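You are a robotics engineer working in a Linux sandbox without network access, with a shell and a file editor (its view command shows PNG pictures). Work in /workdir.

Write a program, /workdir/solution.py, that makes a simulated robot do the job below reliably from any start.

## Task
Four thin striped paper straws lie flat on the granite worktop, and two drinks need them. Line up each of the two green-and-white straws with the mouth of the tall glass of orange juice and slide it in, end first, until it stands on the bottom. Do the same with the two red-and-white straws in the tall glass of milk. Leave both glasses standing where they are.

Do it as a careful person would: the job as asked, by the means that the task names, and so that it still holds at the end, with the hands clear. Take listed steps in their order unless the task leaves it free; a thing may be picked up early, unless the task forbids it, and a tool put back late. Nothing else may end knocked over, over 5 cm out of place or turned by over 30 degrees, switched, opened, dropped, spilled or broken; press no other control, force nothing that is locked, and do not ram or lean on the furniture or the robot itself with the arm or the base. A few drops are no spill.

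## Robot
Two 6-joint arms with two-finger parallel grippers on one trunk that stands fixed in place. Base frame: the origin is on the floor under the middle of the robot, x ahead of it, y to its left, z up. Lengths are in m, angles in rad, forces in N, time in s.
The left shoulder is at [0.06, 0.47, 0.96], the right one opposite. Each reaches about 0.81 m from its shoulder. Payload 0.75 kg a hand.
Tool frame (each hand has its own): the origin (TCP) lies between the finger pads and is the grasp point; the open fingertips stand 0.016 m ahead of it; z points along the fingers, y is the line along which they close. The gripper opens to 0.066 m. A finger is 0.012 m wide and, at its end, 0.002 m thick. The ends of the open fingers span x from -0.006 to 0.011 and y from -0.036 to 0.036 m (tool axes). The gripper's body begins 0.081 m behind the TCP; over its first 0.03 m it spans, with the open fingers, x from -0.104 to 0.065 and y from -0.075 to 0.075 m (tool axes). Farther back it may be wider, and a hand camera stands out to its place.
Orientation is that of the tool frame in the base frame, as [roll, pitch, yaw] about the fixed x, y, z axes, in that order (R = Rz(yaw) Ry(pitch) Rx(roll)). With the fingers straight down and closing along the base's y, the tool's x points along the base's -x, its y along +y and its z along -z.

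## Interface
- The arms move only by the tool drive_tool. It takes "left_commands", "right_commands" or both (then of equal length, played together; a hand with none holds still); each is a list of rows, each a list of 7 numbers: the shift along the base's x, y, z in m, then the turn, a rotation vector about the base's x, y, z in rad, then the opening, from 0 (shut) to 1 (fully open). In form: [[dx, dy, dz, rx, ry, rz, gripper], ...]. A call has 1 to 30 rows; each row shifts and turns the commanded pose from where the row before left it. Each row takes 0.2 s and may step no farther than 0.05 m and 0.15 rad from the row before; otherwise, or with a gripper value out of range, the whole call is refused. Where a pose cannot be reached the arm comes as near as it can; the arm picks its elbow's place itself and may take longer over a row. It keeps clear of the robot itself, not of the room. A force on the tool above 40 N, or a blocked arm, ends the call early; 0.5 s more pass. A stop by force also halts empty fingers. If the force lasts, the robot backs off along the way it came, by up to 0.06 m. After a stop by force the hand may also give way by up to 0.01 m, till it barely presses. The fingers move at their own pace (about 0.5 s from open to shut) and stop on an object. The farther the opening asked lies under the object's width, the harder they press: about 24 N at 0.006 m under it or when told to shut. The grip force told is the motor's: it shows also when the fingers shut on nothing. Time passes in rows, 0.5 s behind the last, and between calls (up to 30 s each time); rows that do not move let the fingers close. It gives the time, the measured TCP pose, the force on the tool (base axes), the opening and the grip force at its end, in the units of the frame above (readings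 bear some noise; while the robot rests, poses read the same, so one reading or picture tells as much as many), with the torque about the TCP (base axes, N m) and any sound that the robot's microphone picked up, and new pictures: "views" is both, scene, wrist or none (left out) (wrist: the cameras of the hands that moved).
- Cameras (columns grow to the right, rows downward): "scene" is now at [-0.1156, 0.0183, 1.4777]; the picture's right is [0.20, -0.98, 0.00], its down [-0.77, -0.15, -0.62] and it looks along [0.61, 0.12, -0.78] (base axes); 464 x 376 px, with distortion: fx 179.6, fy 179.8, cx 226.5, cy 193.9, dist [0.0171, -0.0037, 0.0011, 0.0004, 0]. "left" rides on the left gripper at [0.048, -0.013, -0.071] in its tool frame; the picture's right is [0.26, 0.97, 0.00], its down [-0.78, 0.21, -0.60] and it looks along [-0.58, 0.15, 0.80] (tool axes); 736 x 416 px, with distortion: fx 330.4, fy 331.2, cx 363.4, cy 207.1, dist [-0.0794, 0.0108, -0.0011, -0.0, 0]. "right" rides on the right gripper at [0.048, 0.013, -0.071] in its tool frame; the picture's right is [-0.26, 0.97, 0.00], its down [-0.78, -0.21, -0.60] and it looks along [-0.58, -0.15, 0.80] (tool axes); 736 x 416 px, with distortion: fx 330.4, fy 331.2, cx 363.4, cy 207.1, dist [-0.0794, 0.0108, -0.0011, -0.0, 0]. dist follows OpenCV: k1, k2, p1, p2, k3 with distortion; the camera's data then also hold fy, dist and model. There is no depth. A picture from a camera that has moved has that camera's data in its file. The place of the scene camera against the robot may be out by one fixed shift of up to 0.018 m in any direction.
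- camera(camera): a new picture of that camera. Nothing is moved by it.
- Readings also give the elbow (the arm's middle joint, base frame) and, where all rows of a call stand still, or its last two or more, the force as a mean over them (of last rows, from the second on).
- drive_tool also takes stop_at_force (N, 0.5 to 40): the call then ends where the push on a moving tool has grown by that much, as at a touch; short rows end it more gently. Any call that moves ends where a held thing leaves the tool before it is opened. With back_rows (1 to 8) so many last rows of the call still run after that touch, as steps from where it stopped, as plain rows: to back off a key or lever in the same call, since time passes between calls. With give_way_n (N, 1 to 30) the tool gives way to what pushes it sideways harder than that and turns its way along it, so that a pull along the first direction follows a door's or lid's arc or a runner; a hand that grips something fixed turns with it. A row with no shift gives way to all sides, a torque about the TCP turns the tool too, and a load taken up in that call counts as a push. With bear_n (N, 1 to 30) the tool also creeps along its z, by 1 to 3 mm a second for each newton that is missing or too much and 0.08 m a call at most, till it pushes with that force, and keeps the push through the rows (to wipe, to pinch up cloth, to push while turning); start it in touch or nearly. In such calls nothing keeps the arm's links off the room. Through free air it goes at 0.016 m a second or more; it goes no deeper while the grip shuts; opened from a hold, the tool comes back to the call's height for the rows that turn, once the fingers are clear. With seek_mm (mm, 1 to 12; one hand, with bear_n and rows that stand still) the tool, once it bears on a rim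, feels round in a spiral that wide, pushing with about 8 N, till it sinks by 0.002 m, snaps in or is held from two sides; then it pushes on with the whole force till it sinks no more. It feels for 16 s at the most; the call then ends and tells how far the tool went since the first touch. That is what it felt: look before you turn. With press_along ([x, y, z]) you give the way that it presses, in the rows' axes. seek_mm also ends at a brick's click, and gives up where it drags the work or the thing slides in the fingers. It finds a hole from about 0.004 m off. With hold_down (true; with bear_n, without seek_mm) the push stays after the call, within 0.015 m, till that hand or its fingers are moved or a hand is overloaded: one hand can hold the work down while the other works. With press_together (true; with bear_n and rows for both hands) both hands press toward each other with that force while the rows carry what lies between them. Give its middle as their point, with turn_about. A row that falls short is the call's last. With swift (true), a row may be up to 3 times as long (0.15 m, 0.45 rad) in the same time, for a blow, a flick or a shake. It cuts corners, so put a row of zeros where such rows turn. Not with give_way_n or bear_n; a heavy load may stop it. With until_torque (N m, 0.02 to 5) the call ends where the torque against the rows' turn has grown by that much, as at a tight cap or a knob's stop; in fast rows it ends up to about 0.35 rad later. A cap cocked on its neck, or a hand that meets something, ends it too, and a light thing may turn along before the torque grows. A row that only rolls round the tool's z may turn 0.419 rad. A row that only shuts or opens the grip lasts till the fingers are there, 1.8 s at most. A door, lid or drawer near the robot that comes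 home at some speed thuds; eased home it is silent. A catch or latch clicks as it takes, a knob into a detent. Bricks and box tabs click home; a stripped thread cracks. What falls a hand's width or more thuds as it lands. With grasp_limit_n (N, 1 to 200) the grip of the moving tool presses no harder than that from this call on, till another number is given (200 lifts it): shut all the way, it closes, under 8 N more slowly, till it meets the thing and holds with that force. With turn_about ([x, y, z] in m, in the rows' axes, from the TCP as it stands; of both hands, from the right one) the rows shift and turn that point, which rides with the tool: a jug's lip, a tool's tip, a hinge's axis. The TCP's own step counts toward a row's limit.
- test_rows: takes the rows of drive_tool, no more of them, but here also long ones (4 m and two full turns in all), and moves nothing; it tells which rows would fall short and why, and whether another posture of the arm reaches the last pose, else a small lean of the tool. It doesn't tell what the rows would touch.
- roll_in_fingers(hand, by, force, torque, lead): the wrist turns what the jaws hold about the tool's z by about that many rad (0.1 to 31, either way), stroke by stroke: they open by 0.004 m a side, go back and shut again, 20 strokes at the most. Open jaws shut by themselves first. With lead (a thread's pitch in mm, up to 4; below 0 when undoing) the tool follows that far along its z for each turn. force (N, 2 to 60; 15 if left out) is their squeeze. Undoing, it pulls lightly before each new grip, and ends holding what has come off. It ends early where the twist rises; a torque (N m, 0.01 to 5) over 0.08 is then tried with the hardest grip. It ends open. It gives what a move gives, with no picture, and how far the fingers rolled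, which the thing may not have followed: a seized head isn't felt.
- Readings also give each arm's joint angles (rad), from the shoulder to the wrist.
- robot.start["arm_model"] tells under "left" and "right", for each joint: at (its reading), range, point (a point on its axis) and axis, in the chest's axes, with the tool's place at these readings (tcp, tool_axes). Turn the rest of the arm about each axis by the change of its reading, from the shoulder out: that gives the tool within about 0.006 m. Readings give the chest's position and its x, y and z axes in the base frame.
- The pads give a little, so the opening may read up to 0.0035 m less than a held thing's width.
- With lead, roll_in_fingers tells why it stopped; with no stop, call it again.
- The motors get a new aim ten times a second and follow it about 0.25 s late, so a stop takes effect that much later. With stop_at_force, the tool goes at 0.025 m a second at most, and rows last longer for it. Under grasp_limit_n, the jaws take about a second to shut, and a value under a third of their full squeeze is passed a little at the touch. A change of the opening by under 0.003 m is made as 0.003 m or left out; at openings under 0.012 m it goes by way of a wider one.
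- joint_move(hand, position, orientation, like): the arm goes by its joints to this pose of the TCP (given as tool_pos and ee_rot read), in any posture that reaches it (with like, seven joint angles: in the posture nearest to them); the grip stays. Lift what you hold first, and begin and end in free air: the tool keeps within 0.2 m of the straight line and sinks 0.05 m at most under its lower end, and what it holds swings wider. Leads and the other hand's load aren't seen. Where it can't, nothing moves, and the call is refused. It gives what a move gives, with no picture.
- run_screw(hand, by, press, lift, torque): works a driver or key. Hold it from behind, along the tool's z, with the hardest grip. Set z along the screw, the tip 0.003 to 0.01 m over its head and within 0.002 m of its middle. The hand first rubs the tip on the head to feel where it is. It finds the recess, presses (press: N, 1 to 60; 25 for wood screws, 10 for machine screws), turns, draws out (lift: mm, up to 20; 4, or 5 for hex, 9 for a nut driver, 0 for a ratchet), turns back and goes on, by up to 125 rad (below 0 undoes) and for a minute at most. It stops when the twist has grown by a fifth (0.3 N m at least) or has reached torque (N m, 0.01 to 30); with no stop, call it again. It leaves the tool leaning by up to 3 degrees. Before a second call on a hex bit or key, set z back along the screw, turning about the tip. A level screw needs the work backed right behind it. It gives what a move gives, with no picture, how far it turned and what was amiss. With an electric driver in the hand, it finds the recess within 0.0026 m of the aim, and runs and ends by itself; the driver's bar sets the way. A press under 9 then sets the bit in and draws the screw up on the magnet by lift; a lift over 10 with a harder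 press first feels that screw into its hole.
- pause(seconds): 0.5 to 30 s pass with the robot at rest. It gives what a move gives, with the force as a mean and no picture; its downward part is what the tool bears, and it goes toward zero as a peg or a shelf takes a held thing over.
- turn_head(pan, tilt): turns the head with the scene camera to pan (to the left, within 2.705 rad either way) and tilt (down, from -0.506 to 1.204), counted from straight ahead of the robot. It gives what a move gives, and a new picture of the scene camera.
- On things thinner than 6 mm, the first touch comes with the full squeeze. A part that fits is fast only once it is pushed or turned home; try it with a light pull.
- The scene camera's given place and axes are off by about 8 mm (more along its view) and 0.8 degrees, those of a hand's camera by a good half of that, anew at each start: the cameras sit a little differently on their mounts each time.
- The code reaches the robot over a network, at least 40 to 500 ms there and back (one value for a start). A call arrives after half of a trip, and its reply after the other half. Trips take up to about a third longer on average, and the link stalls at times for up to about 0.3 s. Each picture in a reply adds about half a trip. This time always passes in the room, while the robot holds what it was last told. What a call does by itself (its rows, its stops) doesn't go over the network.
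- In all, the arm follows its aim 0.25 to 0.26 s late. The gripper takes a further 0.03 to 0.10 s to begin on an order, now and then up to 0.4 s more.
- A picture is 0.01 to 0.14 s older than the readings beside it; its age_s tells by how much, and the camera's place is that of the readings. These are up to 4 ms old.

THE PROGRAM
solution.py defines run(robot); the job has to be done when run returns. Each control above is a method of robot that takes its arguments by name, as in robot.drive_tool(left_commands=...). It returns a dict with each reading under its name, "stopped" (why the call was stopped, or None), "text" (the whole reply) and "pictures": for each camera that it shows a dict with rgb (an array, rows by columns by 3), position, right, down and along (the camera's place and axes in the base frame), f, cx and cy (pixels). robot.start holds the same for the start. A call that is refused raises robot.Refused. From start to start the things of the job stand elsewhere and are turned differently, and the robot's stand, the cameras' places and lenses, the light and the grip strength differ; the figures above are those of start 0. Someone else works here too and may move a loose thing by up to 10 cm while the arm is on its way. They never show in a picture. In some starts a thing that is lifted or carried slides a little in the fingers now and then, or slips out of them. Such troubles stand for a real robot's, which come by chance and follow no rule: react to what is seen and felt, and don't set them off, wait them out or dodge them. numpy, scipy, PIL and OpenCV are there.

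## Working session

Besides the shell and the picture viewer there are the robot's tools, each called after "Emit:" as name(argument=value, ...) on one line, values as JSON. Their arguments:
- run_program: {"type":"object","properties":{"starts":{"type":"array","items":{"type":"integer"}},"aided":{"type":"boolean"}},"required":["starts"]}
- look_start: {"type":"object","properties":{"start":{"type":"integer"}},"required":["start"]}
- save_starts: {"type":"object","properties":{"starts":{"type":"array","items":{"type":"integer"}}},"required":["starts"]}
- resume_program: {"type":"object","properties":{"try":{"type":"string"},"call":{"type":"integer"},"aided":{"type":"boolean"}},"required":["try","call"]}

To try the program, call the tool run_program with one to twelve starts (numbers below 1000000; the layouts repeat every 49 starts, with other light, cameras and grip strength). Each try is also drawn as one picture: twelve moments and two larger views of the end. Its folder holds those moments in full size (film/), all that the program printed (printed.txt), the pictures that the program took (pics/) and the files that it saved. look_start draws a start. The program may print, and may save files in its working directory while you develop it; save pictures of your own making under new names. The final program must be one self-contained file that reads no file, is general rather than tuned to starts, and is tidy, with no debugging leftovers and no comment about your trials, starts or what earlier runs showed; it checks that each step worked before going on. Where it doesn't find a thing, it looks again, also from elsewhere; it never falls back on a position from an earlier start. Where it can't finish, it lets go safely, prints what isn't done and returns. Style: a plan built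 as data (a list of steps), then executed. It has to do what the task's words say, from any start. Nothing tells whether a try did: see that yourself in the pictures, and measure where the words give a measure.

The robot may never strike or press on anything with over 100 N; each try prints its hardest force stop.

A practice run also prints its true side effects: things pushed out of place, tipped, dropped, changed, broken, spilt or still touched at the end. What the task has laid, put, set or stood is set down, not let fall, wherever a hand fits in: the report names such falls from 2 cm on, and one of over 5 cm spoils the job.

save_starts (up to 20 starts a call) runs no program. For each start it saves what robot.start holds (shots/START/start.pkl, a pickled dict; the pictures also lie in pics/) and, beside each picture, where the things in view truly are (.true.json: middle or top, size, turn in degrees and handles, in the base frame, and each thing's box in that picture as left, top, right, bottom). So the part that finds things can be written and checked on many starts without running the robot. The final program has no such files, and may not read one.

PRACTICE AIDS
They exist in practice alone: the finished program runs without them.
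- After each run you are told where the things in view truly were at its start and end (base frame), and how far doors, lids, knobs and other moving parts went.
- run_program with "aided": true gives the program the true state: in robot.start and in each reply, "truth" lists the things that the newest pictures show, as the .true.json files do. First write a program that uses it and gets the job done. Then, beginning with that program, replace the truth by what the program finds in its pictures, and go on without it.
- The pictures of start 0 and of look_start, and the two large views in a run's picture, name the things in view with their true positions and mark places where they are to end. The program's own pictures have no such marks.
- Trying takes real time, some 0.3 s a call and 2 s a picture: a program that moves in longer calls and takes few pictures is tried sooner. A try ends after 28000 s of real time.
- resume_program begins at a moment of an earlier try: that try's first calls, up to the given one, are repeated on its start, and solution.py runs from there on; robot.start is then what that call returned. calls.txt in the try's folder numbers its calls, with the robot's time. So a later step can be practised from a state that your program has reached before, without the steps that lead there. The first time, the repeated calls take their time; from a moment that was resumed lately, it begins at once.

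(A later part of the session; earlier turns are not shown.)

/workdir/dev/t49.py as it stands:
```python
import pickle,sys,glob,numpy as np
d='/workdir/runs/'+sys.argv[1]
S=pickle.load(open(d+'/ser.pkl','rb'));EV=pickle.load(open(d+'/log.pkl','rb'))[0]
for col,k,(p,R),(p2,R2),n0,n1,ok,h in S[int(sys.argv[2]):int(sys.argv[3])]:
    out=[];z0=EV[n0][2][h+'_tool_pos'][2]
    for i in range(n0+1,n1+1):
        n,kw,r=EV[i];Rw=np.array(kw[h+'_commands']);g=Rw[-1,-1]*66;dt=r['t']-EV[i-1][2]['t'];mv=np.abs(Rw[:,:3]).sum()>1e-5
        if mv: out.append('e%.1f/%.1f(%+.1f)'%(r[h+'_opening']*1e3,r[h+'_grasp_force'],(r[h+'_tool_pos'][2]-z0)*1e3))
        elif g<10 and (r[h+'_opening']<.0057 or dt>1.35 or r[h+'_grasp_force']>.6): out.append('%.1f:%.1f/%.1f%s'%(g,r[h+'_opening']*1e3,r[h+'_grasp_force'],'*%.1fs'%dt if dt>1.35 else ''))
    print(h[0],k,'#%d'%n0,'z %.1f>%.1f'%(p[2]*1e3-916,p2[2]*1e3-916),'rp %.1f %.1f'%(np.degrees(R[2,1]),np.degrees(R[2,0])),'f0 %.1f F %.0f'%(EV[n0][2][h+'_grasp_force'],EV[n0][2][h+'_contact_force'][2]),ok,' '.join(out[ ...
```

Emit:
run_program(starts=[13,17,31,7,21,22,23], aided=true)

```text
start 13: the program ran to its end; ended at 1332 s after 1418 calls; force stops 0; side effects: none; picture: runs/036_start13/film.png
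truly, at the start (base frame, m): paper straw middle [0.5, 0.25, 0.903], turned -90.0 degrees; glass top [0.556, 0.076, 0.914], turned -18.0 degrees; paper straw middle [0.383, 0.287, 0.903], turned -130.0 degrees; paper straw middle [0.373, -0.053, 0.903], turned -73.0 degrees; glass top [0.598, -0.079, 0.914], turned 0.0 degrees; paper straw middle [0.57, -0.183, 0.903], turned 17.0 degrees; tall glass middle [0.556, 0.076, 0.975], turned -18.0 degrees; tall glass middle [0.598, -0.079, 0.975], turned 0.0 degrees; top island storage unit drawer middle [0.502, -0.12, 0.78], slid to 0.0 (shut 0.0, open 0.475); top island utensil unit drawer middle [0.502, 0.98, 0.78], slid to 0.0 (shut 0.0, open 0.475)
truly, at the end (base frame, m): paper straw middle [0.515, 0.25, 0.903], turned -94.0 degrees; glass top [0.556, 0.076, 0.914], turned -18.0 degrees; paper straw middle [0.387, 0.289, 0.903], turned -133.0 degrees; paper straw middle [0.368, -0.055, 0.903], turned -77.0 degrees; glass top [0.598, -0.079, 0.914], turned 0.0 degrees; paper straw middle [0.57, -0.188, 0.903], turned 16.0 degrees; tall glass middle [0.598, -0.079, 0.975], turned 0.0 degrees; dial middle [0.61, -0.33, 0.948], turned to 0.0 degrees (shut 0.0, open 355.0); kitchen timer middle [0.61, -0.33, 0.917], turned -80.0 degrees; top island storage unit drawer middle [0.502, -0.12, 0.78], slid to 0.0 (shut 0.0, open 0.475); kitchen scale tare button middle [0.73, -0.329, 0.919], slid to -0.0 (shut 0.0, open 0.002); tall glass middle [0.556, 0.076, 0.975], turned -18.0 degrees; kitchen scale middle [0.82, -0.28, 0.909], turned -94.0 degrees; second island storage unit drawer middle [0.502, -0.12, 0.636], slid to 0.0 (shut 0.0, open 0.475); teaspoon middle [0.88, -0.04, 0.907], turned -10.0 degrees
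truly, parts that move: top island storage unit drawer slides from 0 (shut) to 475 (open) mm: 0 at the start, 0 to 0 on the way, 0 at the end; top island utensil unit drawer slides from 0 (shut) to 475 (open) mm: 0 at the start, 0 to 0 on the way, 0 at the end; dial turns from 0 (shut) to 355 (open) degrees: 0 at the start, 0 to 0 on the way, 0 at the end; kitchen scale tare button slides from 0 (shut) to 2 (open) mm: -0 at the start, -0 to -0 on the way, -0 at the end; right island crockery cupboard door turns from 0 (shut) to 108 (open) degrees: 0 at the start, 0 to 0 on the way, 0 at the end; peeler swivel turns from -30 (shut) to 30 (open) degrees: 18.7 at the start, 18.7 to 18.7 on the way, 18.7 at the end; second island storage unit drawer slides from 0 (shut) to 475 (open) mm: 0 at the start, 0 to 0 on the way, 0 at the end; third island storage unit drawer slides from 0 (shut) to 475 (open) mm: 0 at the start, 0 to 0 on the way, 0 at the end
the fingers missed the straw

start 17: the program ran to its end; ended at 1362 s after 1228 calls; force stops 0; side effects: none; picture: runs/036_start17/film.png
truly, at the start (base frame, m): paper straw middle [0.469, 0.192, 0.903], turned -92.0 degrees; glass top [0.562, 0.135, 0.914], turned 65.0 degrees; paper straw middle [0.417, 0.289, 0.903], turned -103.0 degrees; paper straw middle [0.381, 0.001, 0.903], turned 100.0 degrees; glass top [0.474, -0.077, 0.914], turned 43.0 degrees; paper straw middle [0.51, -0.307, 0.903], turned -82.0 degrees; tall glass middle [0.474, -0.077, 0.975], turned 43.0 degrees; tall glass middle [0.562, 0.135, 0.975], turned 65.0 degrees; top island storage unit drawer middle [0.502, -0.12, 0.78], slid to 0.0 (shut 0.0, open 0.475); dial middle [0.61, -0.33, 0.948], turned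 to 0.0 degrees (shut 0.0, open 355.0); kitchen timer middle [0.61, -0.33, 0.917], turned -80.0 degrees
truly, at the end (base frame, m): paper straw middle [0.464, 0.191, 0.903], turned -94.0 degrees; paper straw middle [0.421, 0.289, 0.903], turned -106.0 degrees; paper straw middle [0.378, 0.004, 0.903], turned 98.0 degrees; glass top [0.474, -0.077, 0.914], turned 43.0 degrees; paper straw middle [0.505, -0.308, 0.903], turned -85.0 degrees; tall glass middle [0.474, -0.077, 0.975], turned 43.0 degrees; tall glass middle [0.562, 0.135, 0.975], turned 65.0 degrees; top island storage unit drawer middle [0.502, -0.12, 0.78], slid to 0.0 (shut 0.0, open 0.475); second island storage unit drawer middle [0.502, -0.12, 0.636], slid to 0.0 (shut 0.0, open 0.475)
truly, parts that move: top island storage unit drawer slides from 0 (shut) to 475 (open) mm: 0 at the start, 0 to 0 on the way, 0 at the end; dial turns from 0 (shut) to 355 (open) degrees: 0 at the start, 0 to 0 on the way, 0 at the end; kitchen scale tare button slides from 0 (shut) to 2 (open) mm: -0 at the start, -0 to -0 on the way, -0 at the end; second island storage unit drawer slides from 0 (shut) to 475 (open) mm: 0 at the start, 0 to 0 on the way, 0 at the end; third island storage unit drawer slides from 0 (shut) to 475 (open) mm: 0 at the start, 0 to 0 on the way, 0 at the end

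start 31: the program ran to its end; ended at 1278 s after 1320 calls; force stops 0; side effects: none; picture: runs/036_start31/film.png
truly, at the start (base frame, m): paper straw middle [0.511, 0.231, 0.903], turned 114.0 degrees; glass top [0.675, 0.147, 0.914], turned 27.0 degrees; paper straw middle [0.515, 0.057, 0.903], turned 39.0 degrees; paper straw middle [0.46, -0.119, 0.903], turned -38.0 degrees; glass top [0.658, -0.026, 0.914], turned -91.0 degrees; paper straw middle [0.596, -0.235, 0.903], turned 11.0 degrees; tall glass middle [0.675, 0.147, 0.975], turned 27.0 degrees; tall glass middle [0.658, -0.026, 0.975], turned -91.0 degrees
truly, at the end (base frame, m): paper straw middle [0.507, 0.228, 0.903], turned 113.0 degrees; glass top [0.675, 0.147, 0.914], turned 27.0 degrees; paper straw middle [0.532, 0.034, 0.903], turned 35.0 degrees; paper straw middle [0.457, -0.122, 0.903], turned -40.0 degrees; glass top [0.658, -0.026, 0.914], turned -91.0 degrees; paper straw middle [0.597, -0.24, 0.903], turned 7.0 degrees; dial middle [0.71, -0.33, 0.948], turned to 0.0 degrees (shut 0.0, open 355.0); kitchen timer middle [0.71, -0.33, 0.917], turned -80.0 degrees; tall glass middle [0.658, -0.026, 0.975], turned -91.0 degrees; top island storage unit drawer middle [0.602, -0.12, 0.78], slid to 0.0 (shut 0.0, open 0.475); kitchen scale tare button middle [0.83, -0.329, 0.919], slid to -0.0 (shut 0.0, open 0.002); second island storage unit drawer middle [0.602, -0.12, 0.636], slid to 0.0 (shut 0.0, open 0.475); kitchen scale middle [0.92, -0.28, 0.909], turned -94.0 degrees; tall glass middle [0.675, 0.147, 0.975], turned 27.0 degrees
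truly, parts that move: dial turns from 0 (shut) to 355 (open) degrees: 0 at the start, 0 to 0 on the way, 0 at the end; top island storage unit drawer slides from 0 (shut) to 475 (open) mm: 0 at the start, 0 to 0 on the way, 0 at the end; second island storage unit drawer slides from 0 (shut) to 475 (open) mm: 0 at the start, 0 to 0 on the way, 0 at the end; right island crockery cupboard door turns from 0 (shut) to 108 (open) degrees: 0 at the start, 0 to 0 on the way, 0 at the end; kitchen scale tare button slides from 0 (shut) to 2 (open) mm: -0 at the start, -0 to -0 on the way, -0 at the end; third island storage unit drawer slides from 0 (shut) to 475 (open) mm: 0 at the start, 0 to 0 on the way, 0 at the end
the fingers missed the straw
the fingers missed the straw
the fingers missed the straw
the fingers missed the straw

start 7: the program ran to its end; ended at 1246 s after 1337 calls; force stops 0; side effects: none; picture: runs/036_start7/film.png
truly, at the start (base frame, m): paper straw middle [0.429, 0.18, 0.903], turned -178.0 degrees; glass top [0.588, 0.021, 0.914], turned -62.0 degrees; paper straw middle [0.358, 0.103, 0.903], turned 13.0 degrees; paper straw middle [0.387, -0.214, 0.903], turned -43.0 degrees; glass top [0.651, -0.082, 0.914], turned 148.0 degrees; paper straw middle [0.633, -0.241, 0.903], turned 81.0 degrees; tall glass middle [0.588, 0.021, 0.975], turned -62.0 degrees; top island storage unit drawer middle [0.502, -0.22, 0.78], slid to 0.0 (shut 0.0, open 0.475); tall glass middle [0.651, -0.082, 0.975], turned 148.0 degrees; dial middle [0.61, -0.43, 0.948], turned to 0.0 degrees (shut 0.0, open 355.0); kitchen timer middle [0.61, -0.43, 0.917], turned -80.0 degrees
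truly, at the end (base frame, m): paper straw middle [0.428, 0.181, 0.903], turned -179.0 degrees; glass top [0.588, 0.021, 0.914], turned -62.0 degrees; paper straw middle [0.359, 0.108, 0.903], turned 12.0 degrees; paper straw middle [0.381, -0.22, 0.903], turned -45.0 degrees; glass top [0.651, -0.082, 0.914], turned 148.0 degrees; paper straw middle [0.641, -0.249, 0.903], turned 80.0 degrees; dial middle [0.61, -0.43, 0.948], turned to 0.0 degrees (shut 0.0, open 355.0); kitchen timer middle [0.61, -0.43, 0.917], turned -80.0 degrees; kitchen scale tare button middle [0.73, -0.429, 0.919], slid to -0.0 (shut 0.0, open 0.002); kitchen scale middle [0.82, -0.38, 0.909], turned -94.0 degrees; tall glass middle [0.651, -0.082, 0.975], turned 148.0 degrees; top island storage unit drawer middle [0.502, -0.22, 0.78], slid to 0.0 (shut 0.0, open 0.475); teaspoon middle [0.88, -0.14, 0.907], turned -10.0 degrees; tall glass middle [0.588, 0.021, 0.975], turned -62.0 degrees; second island storage unit drawer middle [0.502, -0.22, 0.636], slid to 0.0 (shut 0.0, open 0.475); vegetable peeler middle [0.757, 0.06, 0.943], turned -150.0 degrees
truly, parts that move: top island storage unit drawer slides from 0 (shut) to 475 (open) mm: 0 at the start, 0 to 0 on the way, 0 at the end; dial turns from 0 (shut) to 355 (open) degrees: 0 at the start, 0 to 0 on the way, 0 at the end; kitchen scale tare button slides from 0 (shut) to 2 (open) mm: -0 at the start, -0 to -0 on the way, -0 at the end; right island crockery cupboard door turns from 0 (shut) to 108 (open) degrees: 0 at the start, 0 to 0 on the way, 0 at the end; second island storage unit drawer slides from 0 (shut) to 475 (open) mm: 0 at the start, 0 to 0 on the way, 0 at the end
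the fingers missed the straw
the fingers missed the straw
the fingers missed the straw

start 21: the program ran to its end; ended at 1450 s after 1486 calls; force stops 0; side effects: none; picture: runs/036_start21/film.png
truly, at the start (base frame, m): paper straw middle [0.514, 0.031, 0.903], turned 4.0 degrees; glass top [0.636, -0.097, 0.914], turned -30.0 degrees; paper straw middle [0.325, 0.118, 0.903], turned 76.0 degrees; paper straw middle [0.347, -0.122, 0.903], turned 88.0 degrees; glass top [0.434, -0.08, 0.914], turned -132.0 degrees; paper straw middle [0.583, -0.308, 0.903], turned -170.0 degrees; tall glass middle [0.434, -0.08, 0.975], turned -132.0 degrees; tall glass middle [0.636, -0.097, 0.975], turned -30.0 degrees; top island storage unit drawer middle [0.502, -0.22, 0.78], slid to 0.0 (shut 0.0, open 0.475); dial middle [0.61, -0.43, 0.948], turned to 0.0 degrees (shut 0.0, open 355.0); kitchen timer middle [0.61, -0.43, 0.917], turned -80.0 degrees
truly, at the end (base frame, m): paper straw middle [0.516, 0.013, 0.903], turned 4.0 degrees; glass top [0.636, -0.097, 0.914], turned -30.0 degrees; paper straw middle [0.332, 0.119, 0.903], turned 72.0 degrees; paper straw middle [0.351, -0.119, 0.903], turned 84.0 degrees; glass top [0.434, -0.08, 0.914], turned -132.0 degrees; paper straw middle [0.585, -0.313, 0.903], turned -173.0 degrees; dial middle [0.61, -0.43, 0.948], turned to 0.0 degrees (shut 0.0, open 355.0); kitchen timer middle [0.61, -0.43, 0.917], turned -80.0 degrees; top island storage unit drawer middle [0.502, -0.22, 0.78], slid to 0.0 (shut 0.0, open 0.475); tall glass middle [0.434, -0.08, 0.975], turned -132.0 degrees; tall glass middle [0.636, -0.097, 0.975], turned -30.0 degrees; kitchen scale middle [0.82,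 -0.38, 0.909], turned -94.0 degrees; second island storage unit drawer middle [0.502, -0.22, 0.636], slid to 0.0 (shut 0.0, open 0.475)
truly, parts that move: top island storage unit drawer slides from 0 (shut) to 475 (open) mm: 0 at the start, 0 to 0 on the way, 0 at the end; dial turns from 0 (shut) to 355 (open) degrees: 0 at the start, 0 to 0 on the way, 0 at the end; kitchen scale tare button slides from 0 (shut) to 2 (open) mm: -0 at the start, -0 to -0 on the way, -0 at the end; second island storage unit drawer slides from 0 (shut) to 475 (open) mm: 0 at the start, 0 to 0 on the way, 0 at the end; right island crockery cupboard door turns from 0 (shut) to 108 (open) degrees: 0 at the start, 0 to 0 on the way, 0 at the end; third island storage unit drawer slides from 0 (shut) to 475 (open) mm: 0 at the start, 0 to 0 on the way, 0 at the end
the fingers missed the straw
the fingers missed the straw
the fingers missed the straw
the fingers missed the straw
the fingers missed the straw
the fingers missed the straw
the fingers missed the straw
the fingers missed the straw

start 22: the program ran to its end; ended at 1418 s after 1374 calls; force stops 0; side effects: none; picture: runs/036_start22/film.png
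truly, at the start (base frame, m): paper straw middle [0.48, 0.318, 0.903], turned -97.0 degrees; glass top [0.62, 0.219, 0.914], turned 106.0 degrees; paper straw middle [0.406, 0.313, 0.903], turned -94.0 degrees; paper straw middle [0.401, 0.006, 0.903], turned -69.0 degrees; glass top [0.586, 0.051, 0.914], turned -117.0 degrees; paper straw middle [0.614, -0.157, 0.903], turned 133.0 degrees; tall glass middle [0.586, 0.051, 0.975], turned -117.0 degrees; tall glass middle [0.62, 0.219, 0.975], turned 106.0 degrees; top island storage unit drawer middle [0.502, -0.07, 0.78], slid to 0.0 (shut 0.0, open 0.475); dial middle [0.61, -0.28, 0.948], turned to 0.0 degrees (shut 0.0, open 355.0); kitchen timer middle [0.61, -0.28, 0.917], turned -80.0 degrees
truly, at the end (base frame, m): paper straw middle [0.486, 0.318, 0.903], turned -101.0 degrees; paper straw middle [0.409, 0.312, 0.903], turned -98.0 degrees; paper straw middle [0.391, 0.002, 0.903], turned -73.0 degrees; paper straw middle [0.622, -0.147, 0.903], turned 133.0 degrees; tall glass middle [0.586, 0.051, 0.975], turned -117.0 degrees; tall glass middle [0.62, 0.219, 0.975], turned 106.0 degrees; top island storage unit drawer middle [0.502, -0.07, 0.78], slid to 0.0 (shut 0.0, open 0.475); second island storage unit drawer middle [0.502, -0.07, 0.636], slid to 0.0 (shut 0.0, open 0.475); dial middle [0.61, -0.28, 0.948], turned to 0.0 degrees (shut 0.0, open 355.0); kitchen timer middle [0.61, -0.28, 0.917], turned -80.0 degrees
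truly, parts that move: top island storage unit drawer slides from 0 (shut) to 475 (open) mm: 0 at the start, 0 to 0 on the way, 0 at the end; dial turns from 0 (shut) to 355 (open) degrees: 0 at the start, 0 to 0 on the way, 0 at the end; kitchen scale tare button slides from 0 (shut) to 2 (open) mm: -0 at the start, -0 to -0 on the way, -0 at the end; second island storage unit drawer slides from 0 (shut) to 475 (open) mm: 0 at the start, 0 to 0 on the way, 0 at the end; third island storage unit drawer slides from 0 (shut) to 475 (open) mm: 0 at the start, 0 to 0 on the way, 0 at the end
the fingers missed the straw
the fingers missed the straw

start 23: the program ran to its end; ended at 1169 s after 1221 calls; force stops 0; side effects: none; picture: runs/036_start23/film.png
truly, at the start (base frame, m): paper straw middle [0.5, 0.25, 0.903], turned -90.0 degrees; glass top [0.52, -0.01, 0.914], turned -61.0 degrees; paper straw middle [0.352, 0.28, 0.903], turned -163.0 degrees; paper straw middle [0.387, 0.012, 0.903], turned 81.0 degrees; glass top [0.658, -0.06, 0.914], turned 177.0 degrees; paper straw middle [0.406, -0.248, 0.903], turned 10.0 degrees; tall glass middle [0.52, -0.01, 0.975], turned -61.0 degrees; top island storage unit drawer middle [0.502, -0.12, 0.78], slid to 0.0 (shut 0.0, open 0.475); tall glass middle [0.658, -0.06, 0.975], turned 177.0 degrees; top island utensil unit drawer middle [0.503, 0.98, 0.78], slid to 0.0 (shut 0.0, open 0.475); dial middle [0.61, -0.33, 0.948], turned to 0.0 degrees (shut 0.0, open 355.0)
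truly, at the end (base frame, m): paper straw middle [0.501, 0.253, 0.903], turned -91.0 degrees; glass top [0.52, -0.01, 0.914], turned -61.0 degrees; paper straw middle [0.352, 0.277, 0.903], turned -166.0 degrees; paper straw middle [0.387, 0.012, 0.903], turned 79.0 degrees; glass top [0.658, -0.06, 0.914], turned 177.0 degrees; paper straw middle [0.408, -0.255, 0.903], turned 6.0 degrees; dial middle [0.61, -0.33, 0.948], turned to 0.0 degrees (shut 0.0, open 355.0); kitchen timer middle [0.61, -0.33, 0.917], turned -80.0 degrees; top island storage unit drawer middle [0.502, -0.12, 0.78], slid to 0.0 (shut 0.0, open 0.475); tall glass middle [0.52, -0.01, 0.975], turned -61.0 degrees; tall glass middle [0.658, -0.06, 0.975], turned 177.0 degrees; second island storage unit drawer middle [0.502, -0.12, 0.636], slid to 0.0 (shut 0.0, open 0.475)
truly, parts that move: top island storage unit drawer slides from 0 (shut) to 475 (open) mm: 0 at the start, 0 to 0 on the way, 0 at the end; top island utensil unit drawer slides from 0 (shut) to 475 (open) mm: 0 at the start, 0 to 0 on the way, 0 at the end; dial turns from 0 (shut) to 355 (open) degrees: 0 at the start, 0 to 0 on the way, 0 at the end; kitchen scale tare button slides from 0 (shut) to 2 (open) mm: -0 at the start, -0 to -0 on the way, -0 at the end; peeler swivel turns from -30 (shut) to 30 (open) degrees: 18.7 at the start, 18.7 to 18.7 on the way, 18.7 at the end; right island crockery cupboard door turns from 0 (shut) to 108 (open) degrees: 0 at the start, 0 to 0 on the way, 0 at the end; second island storage unit drawer slides from 0 (shut) to 475 (open) mm: 0 at the start, 0 to 0 on the way, 0 at the end; third island storage unit drawer slides from 0 (shut) to 475 (open) mm: 0 at the start, 0 to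 0 on the way, 0 at the end
```

```bash
cd /workdir; python dev/t48.py 036 30 | cut -c1-330; python dev/t49.py 036_start21 0 40 | cut -c1-190 | grep -B1 -A1 False | head -40
```

```text
start13 l 6 roll -0 pitch -1 f0 0.1 False 45 [13.4]7.6:6.6/0.0 [12.8]8.4:7.5/0.0 [14.3]7.4:6.8/0.0 [15.0]6.8:7.7/0.0 [12.8]8.4:7.5/0.0 [13.4]7.6:7.0/0.2 [15.0]6.8:6.2/0.1 [13.2]7.2:8.1/0.0 [14.1]7.0:6.2/0.1 [15.2]7.2:6.6/0.1 [13.4]5.6:5.1/0.0 [14.1]7.0:7.9/0.0 [15.0]6.8:5.9/0.0 [13.0]6.8:5.9/0.1 ... [14.7]6.2:5.5/0.0 [13.4]5.6:4
start17 r 4 roll -0 pitch -0 f0 1.2 True 6 e13.3/1.6(+0.0) e13.0/0.1(+0.1) [13.0]6.8:5.9/0.0 [13.0]6.8:6.2/0.0 [13.9]6.6:6.2/0.1*1.6s [14.6]6.0:5.6/0.0 [12.1]7.0:6.5/0.1 [13.3]5.5:5.3/1.8  
start21 l 2 roll -15 pitch -10 f0 0.8 False 15 [13.5]7.8:7.3/1.2 e7.3/1.1(+1.0) [13.2]7.2:6.5/0.8 [14.3]7.4:6.7/0.0 [14.6]8.0:7.6/0.1 [13.5]7.8:7.0/0.0 [13.8]8.4:7.8/0.1 [14.9]6.6:5.7/0.1 [12.7]6.2:5.4/0.0 [14.3]5.5:4.9/0.2 [14.9]6.6:7.6/0.1 [12.7]6.2:7.0/0.0 [14.0]5.0:4.3/0.0 [15.1]5.0:4.3/0.0 ... [13.5]5.8:4.9/0.1 [13.8]4.4:3.
start21 l 3 roll -15 pitch -10 f0 1.0 False 26 [13.0]6.8:6.2/0.1 [13.2]7.2:8.1/0.1 [14.0]6.8:6.2/0.1 [15.1]7.0:6.5/0.0 [13.5]5.8:5.1/0.0 [14.0]6.8:5.9/0.1 [14.9]6.6:5.9/0.0 [13.0]6.8:7.8/0.1 [13.8]6.4:5.4/0.0 [14.6]6.0:5.1/0.0 [13.0]6.8:6.2/0.1 [14.0]6.8:6.2/0.1 [15.1]7.0:6.2/0.0 [13.2]7.2:6.5/0.1 ... [14.3]5.4:4.6/0.0 [15.4]5.6
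start21 l 4 roll -15 pitch -10 f0 0.4 False 10 [13.0]6.8:8.1/0.9 [13.0]6.8:7.8/0.4 [13.8]8.4:7.6/0.1 [14.6]8.0:7.3/0.0 [13.2]7.2:6.2/0.1 [14.3]5.5:4.6/0.1 [14.6]6.0:5.1/0.1 [13.2]5.2:4.6/0.1 [14.6]6.0:7.0/0.2 [14.9]4.7:3.8/0.0  
start21 l 5 roll -15 pitch -10 f0 1.7 False 33 e12.7/0.1(-0.1) [12.7]8.2:7.6/0.2 [13.2]7.2:6.5/0.0 [14.3]7.4:6.5/0.0 [14.6]8.0:8.9/0.2 [13.0]6.8:5.9/0.1 [13.8]6.4:5.7/0.1 [14.6]6.0:5.1/0.1 [13.2]7.2:6.2/0.0 [14.0]6.8:6.2/0.0 [15.1]7.0:7.8/0.0 [13.0]6.8:5.9/0.1 [13.8]6.4:5.4/0.1 [14.3]5.5:4.9/0.0 ... [14.6]6.0:5.4/0.0 [13.5]5.8:4
start21 l 6 roll -15 pitch -10 f0 0.5 False 15 [13.5]7.8:7.3/1.5 e7.3/1.4(-0.8) e6.7/0.1(-0.8) [13.0]6.8:7.8/0.1 [13.8]8.4:7.6/0.2 [14.9]6.6:7.6/0.1 [12.4]7.6:7.0/0.1 [14.0]6.8:6.2/0.1 [15.1]7.0:6.2/0.1 [13.2]7.2:6.5/0.0 [14.3]5.5:4.9/0.1 [14.9]6.6:5.7/0.0 [12.7]6.2:5.7/0.0 [13.5]5.8:5.1/0.1 ... [15.1]5.0:4.3/0.1 [13.5]5.8:6.7/0
start21 l 7 roll -15 pitch -10 f0 0.9 False 30 [13.8]8.4:9.7/0.9 [13.0]6.8:5.7/0.1 [13.5]5.8:5.4/0.1 [15.1]7.0:6.2/0.1 [13.2]7.2:6.5/0.0 [13.5]5.8:5.4/0.0 [15.1]7.0:6.2/0.1 [13.2]7.2:6.5/0.0 [14.3]5.5:4.6/0.1 [14.6]6.0:5.1/0.1 [13.2]5.2:4.3/0.1 [14.3]5.4:4.6/0.0 [14.6]6.0:5.4/0.1 [13.5]5.8:4.9/0.1 ... [15.1]5.0:4.3/0.0 [13.5]5.8
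start21 l 8 roll -15 pitch -10 f0 0.1 False 24 [13.2]7.2:6.5/0.0 [13.2]7.2:6.7/0.0 [13.8]8.4:7.3/0.2 [15.4]7.6:6.7/0.0 [12.7]8.2:7.6/0.0 [13.5]7.8:7.0/0.0 [15.1]7.0:6.2/0.0 [13.2]7.2:6.5/0.0 [13.5]5.8:4.9/0.1 [14.6]6.0:5.4/0.0 [13.5]5.8:4.9/0.0 [13.8]6.4:5.4/0.1 [14.3]5.4:4.6/0.0 [12.7]6.2:5.4/0.0 ... [15.1]5.0:5.9/0.0 [13.0]4.8
start21 l 9 roll -15 pitch -10 f0 0.0 False 16 [12.7]8.2:7.3/0.3 [13.0]6.8:7.8/0.1 [13.5]7.8:7.3/0.0 [15.1]7.0:6.2/0.1 [13.2]7.2:6.2/0.1 [14.3]5.5:6.5/0.0 [15.4]5.6:6.5/0.1 [12.7]6.2:7.0/0.0 [14.0]6.8:6.2/0.0 [15.4]5.6:6.5/0.0 [12.7]6.2:7.3/0.0 [14.3]5.5:6.5/0.0 [15.4]5.6:4.6/0.1 [12.7]6.2:5.4/0.0 ... [14.3]5.4:4.9/0.1 [14.9]4.7
start22 r 6 roll 21 pitch 0 f0 1.2 False 28 e12.7/0.1(+0.1) [12.7]8.2:7.6/0.4 [11.8]8.4:7.2/0.1 [13.7]8.2:7.6/0.8 [12.9]6.6:6.8/1.0 [11.2]7.2:7.2/1.2 e7.0/0.5(-0.5) [13.3]7.4:6.8/0.2 [14.4]7.6:6.8/0.1 [12.5]7.8:7.0/0.0 [13.5]7.8:7.2/1.3 e7.4/1.5(-0.7) e7.0/0.4(-0.3) [14.8]8.4:8.0/0.0 ... e5.9/0.6(+0.1) [13.5]5.8:4.9/0.1 [15.0]4.
start22 r 9 roll 22 pitch 0 f0 0.2 False 17 [13.1]7.0:6.7/1.6 e6.5/0.5(+0.9) [12.5]7.8:7.4/0.8 [13.9]6.6:6.7/1.4 e6.5/1.6(+0.9) e6.1/0.8(+1.6) [15.0]6.8:6.1/0.0 [13.1]7.0:6.3/0.1 [14.3]5.5:4.6/0.0 [14.4]5.6:4.9/0.1 [12.9]4.7:4.2/0.1 [14.1]5.0:4.2/0.0 [15.0]4.8:4.2/0.1 [13.1]5.0:4.6/0.1 ... [14.1]5.0:4.2/0.1 [14.8]6.4:5.9/0.1 [12
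start31 l 6 roll -15 pitch 0 f0 1.7 False 45 e13.3/1.9(+0.0) e12.9/0.3(+0.9) [12.9]6.6:7.7/0.3 [12.9]6.6:5.9/0.6 [14.0]6.8:8.0/0.9 [15.0]6.8:5.9/0.2 [12.9]6.6:5.9/0.1 [14.0]6.8:5.9/0.0 [15.0]6.8:5.9/0.2 [12.9]6.6:5.9/0.1 [14.3]5.5:6.3/0.1 [14.7]6.2:5.3/0.1 [12.6]6.0:5.3/0.1 [14.0]6.8:5.9/0.2 ... [14.3]5.4:4.6/0.7 [12.6]6.0:5.3/0
start31 l 7 roll -15 pitch -0 f0 2.6 False 14 e13.3/0.6(+0.0) [13.3]7.4:6.3/0.2 [12.9]6.6:5.9/0.1 [13.6]6.0:5.6/0.1 [14.0]6.8:6.3/0.1 [12.9]6.6:7.7/0.0 [13.3]5.5:6.3/0.1 [14.7]6.2:5.3/0.2 [12.9]6.6:5.6/0.1 [13.3]5.5:4.6/0.0 [14.3]5.4:4.6/0.0 [12.3]5.4:4.9/0.1 [13.6]6.0:4.9/0.1 [14.7]6.2:5.3/0.0 ... [12.9]4.7:3.8/0.1
start31 l 8 roll -15 pitch -0 f0 1.5 False 30 e12.6/0.8(+0.0) [12.6]8.0:7.3/0.0 [12.3]7.4:7.0/0.6 [13.6]8.0:7.7/0.3 [14.3]7.4:6.6/0.1 [12.6]8.0:7.7/1.6 e7.7/0.6(-0.7) [13.3]7.4:6.3/0.1 [15.0]6.8:6.3/0.0 [13.3]5.5:4.9/0.2 [13.6]6.0:5.6/0.0 [14.3]5.4:4.9/0.0 [12.9]6.6:5.6/0.1 [13.6]6.0:5.3/0.0 ... [14.3]5.4:4.9/0.1 [12.9]6.6:6.3/0
start31 l 9 roll -14 pitch -0 f0 0.3 False 19 [12.9]6.6:6.3/0.1 [12.9]6.6:5.6/0.0 [13.3]5.5:6.3/0.0 [14.7]6.2:5.6/0.1 [12.3]5.5:4.9/0.1 [13.3]5.4:4.6/0.4 [14.0]5.0:5.9/0.1 [12.3]5.4:4.9/0.1 [13.3]5.4:4.6/0.0 [14.3]5.4:4.9/0.0 [12.6]6.0:5.3/0.1 [14.0]5.0:4.2/0.1 [14.7]4.3:3.5/0.8 [12.9]4.6:5.6/0.2 ... [12.9]4.6:3.8/0.1 [13.6]6.0:
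_start7 r 1 roll -15 pitch 9 f0 1.2 False 28 e13.2/0.2(+0.1) [13.2]7.2:6.6/0.0 [13.5]7.8:6.9/0.0 [13.8]8.4:7.8/0.1 [14.7]8.2:7.5/0.0 [13.2]7.2:6.3/0.4 [14.1]7.0:6.3/0.1 [15.0]6.8:6.3/0.4 [13.2]7.2:6.3/0.1 [14.1]7.0:6.6/0.0 [15.6]6.0:6.9/0.1 [12.9]6.6:6.0/0.3 [14.1]7.0:6.3/0.8 [15.0]6.8:6.3/0.5 ... [13.5]5.8:5.1/0.1 [14.1]5.0:6.0
_start7 r 3 roll -16 pitch 10 f0 0.1 False 38 [12.9]6.6:6.3/1.8 e6.3/1.4(-0.2) e6.3/1.6(-0.1) e6.0/0.1(+0.8) [12.9]6.6:6.0/0.1 [14.1]7.0:6.3/0.8 [15.0]6.8:6.3/0.0 [13.2]7.2:6.3/0.2 [14.1]7.0:6.3/0.2 [14.7]6.2:6.0/1.0 [12.9]6.6:6.0/0.2 [14.1]7.0:6.3/0.5 [15.0]6.8:6.0/0.7 [12.9]6.6:6.3/0.6 ... [14.1]5.0:4.5/0.2 [15.6]6.0:6.9/0.0 [
_start7 r 7 roll -16 pitch 10 f0 0.1 False 27 [12.9]6.6:6.3/1.0 [12.6]6.0:6.0/2.3 e6.0/2.6(-0.3) e5.7/2.0(+0.1) e5.7/1.9(+0.4) e5.7/2.1(+1.6) e5.7/1.7(+3.1) e5.7/2.5(+6.2) [13.5]5.8:5.1/0.1 [15.3]5.5:6.3/0.1 [13.5]5.8:6.6/0.1 [13.8]6.4:5.4/0.1 [14.4]5.6:5.1/0.1 [12.9]6.6:6.0/0.0 ... [15.3]5.4:6.3/0.1 [13.5]5.8:6.6/0.0 [13.8]4.4:
280 ok 0.9357142857142857 closings [ 4.    8.   11.   15.   24.39] events 1.0 eases 1.3 rise ok [-0.4  0.1  0.3  0.7  1.8] f [1.1   1.6   2.495]
l 1 #341 z 1.6>2.1 rp -15.1 -9.7 f0 0.0 F 4 True 6.4:5.7/0.9 6.0:5.7/1.3 5.6:5.4/1.6
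l 2 #367 z 2.3>5.4 rp -15.1 -9.6 f0 0.8 F -1 False 7.8:7.3/1.2 e7.3/1.1(+1.0) 7.2:6.5/0.8 6.2:5.4/0.0 5.5:4.9/0.2 5.0:4.3/0.0 5.0:4.3/0.0 5.8:4.9/0.1 4.4:3.8/0.1
l 3 #412 z 2.2>3.8 rp -15.3 -9.9 f0 1.0 F 12 False 5.8:5.1/0.0 6.4:5.4/0.0 6.0:5.1/0.0 5.5:4.9/0.0 5.8:5.1/0.0 5.0:4.3/0.1 5.2:4.6/0.1 5.8:5.1/0.1 5.0:4.1/0.0 5.2:4.3/0.0 5.4:4.6/0.0 5.6:5.1
l 4 #475 z 2.5>3.4 rp -15.2 -9.9 f0 0.4 F 1 False 6.8:8.1/0.9 5.5:4.6/0.1 6.0:5.1/0.1 5.2:4.6/0.1 4.7:3.8/0.0
l 5 #506 z 1.7>3.7 rp -15.1 -9.7 f0 1.7 F 10 False e12.7/0.1(-0.1) 6.0:5.1/0.1 6.4:5.4/0.1 5.5:4.9/0.0 5.8:4.9/0.2 6.0:5.4/0.0 5.8:5.1/0.1 6.0:5.1/0.1 5.2:4.3/0.1 5.4:4.3/0.2 5.6:4.6/0.1 6.2
l 6 #584 z 1.7>3.3 rp -15.2 -9.9 f0 0.5 F 2 False 7.8:7.3/1.5 e7.3/1.4(-0.8) e6.7/0.1(-0.8) 5.5:4.9/0.1 5.8:5.1/0.1 5.0:4.3/0.1 4.4:3.5/0.0
l 7 #630 z 1.5>2.1 rp -15.1 -10.0 f0 0.9 F 8 False 8.4:9.7/0.9 5.8:5.4/0.1 5.8:5.4/0.0 5.5:4.6/0.1 6.0:5.1/0.1 5.2:4.3/0.1 5.4:4.6/0.0 6.0:5.4/0.1 5.8:4.9/0.1 4.8:4.3/0.1 5.0:4.3/0.0 6.0:5.1
l 8 #704 z 1.6>2.3 rp -15.0 -9.8 f0 0.1 F 6 False 5.8:4.9/0.1 6.0:5.4/0.0 5.8:4.9/0.0 6.4:5.4/0.1 5.4:4.6/0.0 6.2:5.4/0.0 5.4:4.6/0.0 5.4:4.9/0.0 5.8:5.1/0.1 5.0:4.3/0.1 5.2:4.6/0.0 5.8:5.1/
l 9 #763 z 1.5>2.2 rp -14.9 -9.7 f0 0.0 F 4 False 5.6:4.6/0.1 6.2:5.4/0.0 5.4:4.9/0.1 4.7:3.8/0.1
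r 0 #812 z 0.2>-0.1 rp 0.0 -9.8 f0 0.2 F 1 True 6.8:5.9/0.7 5.5:5.4/1.7
```

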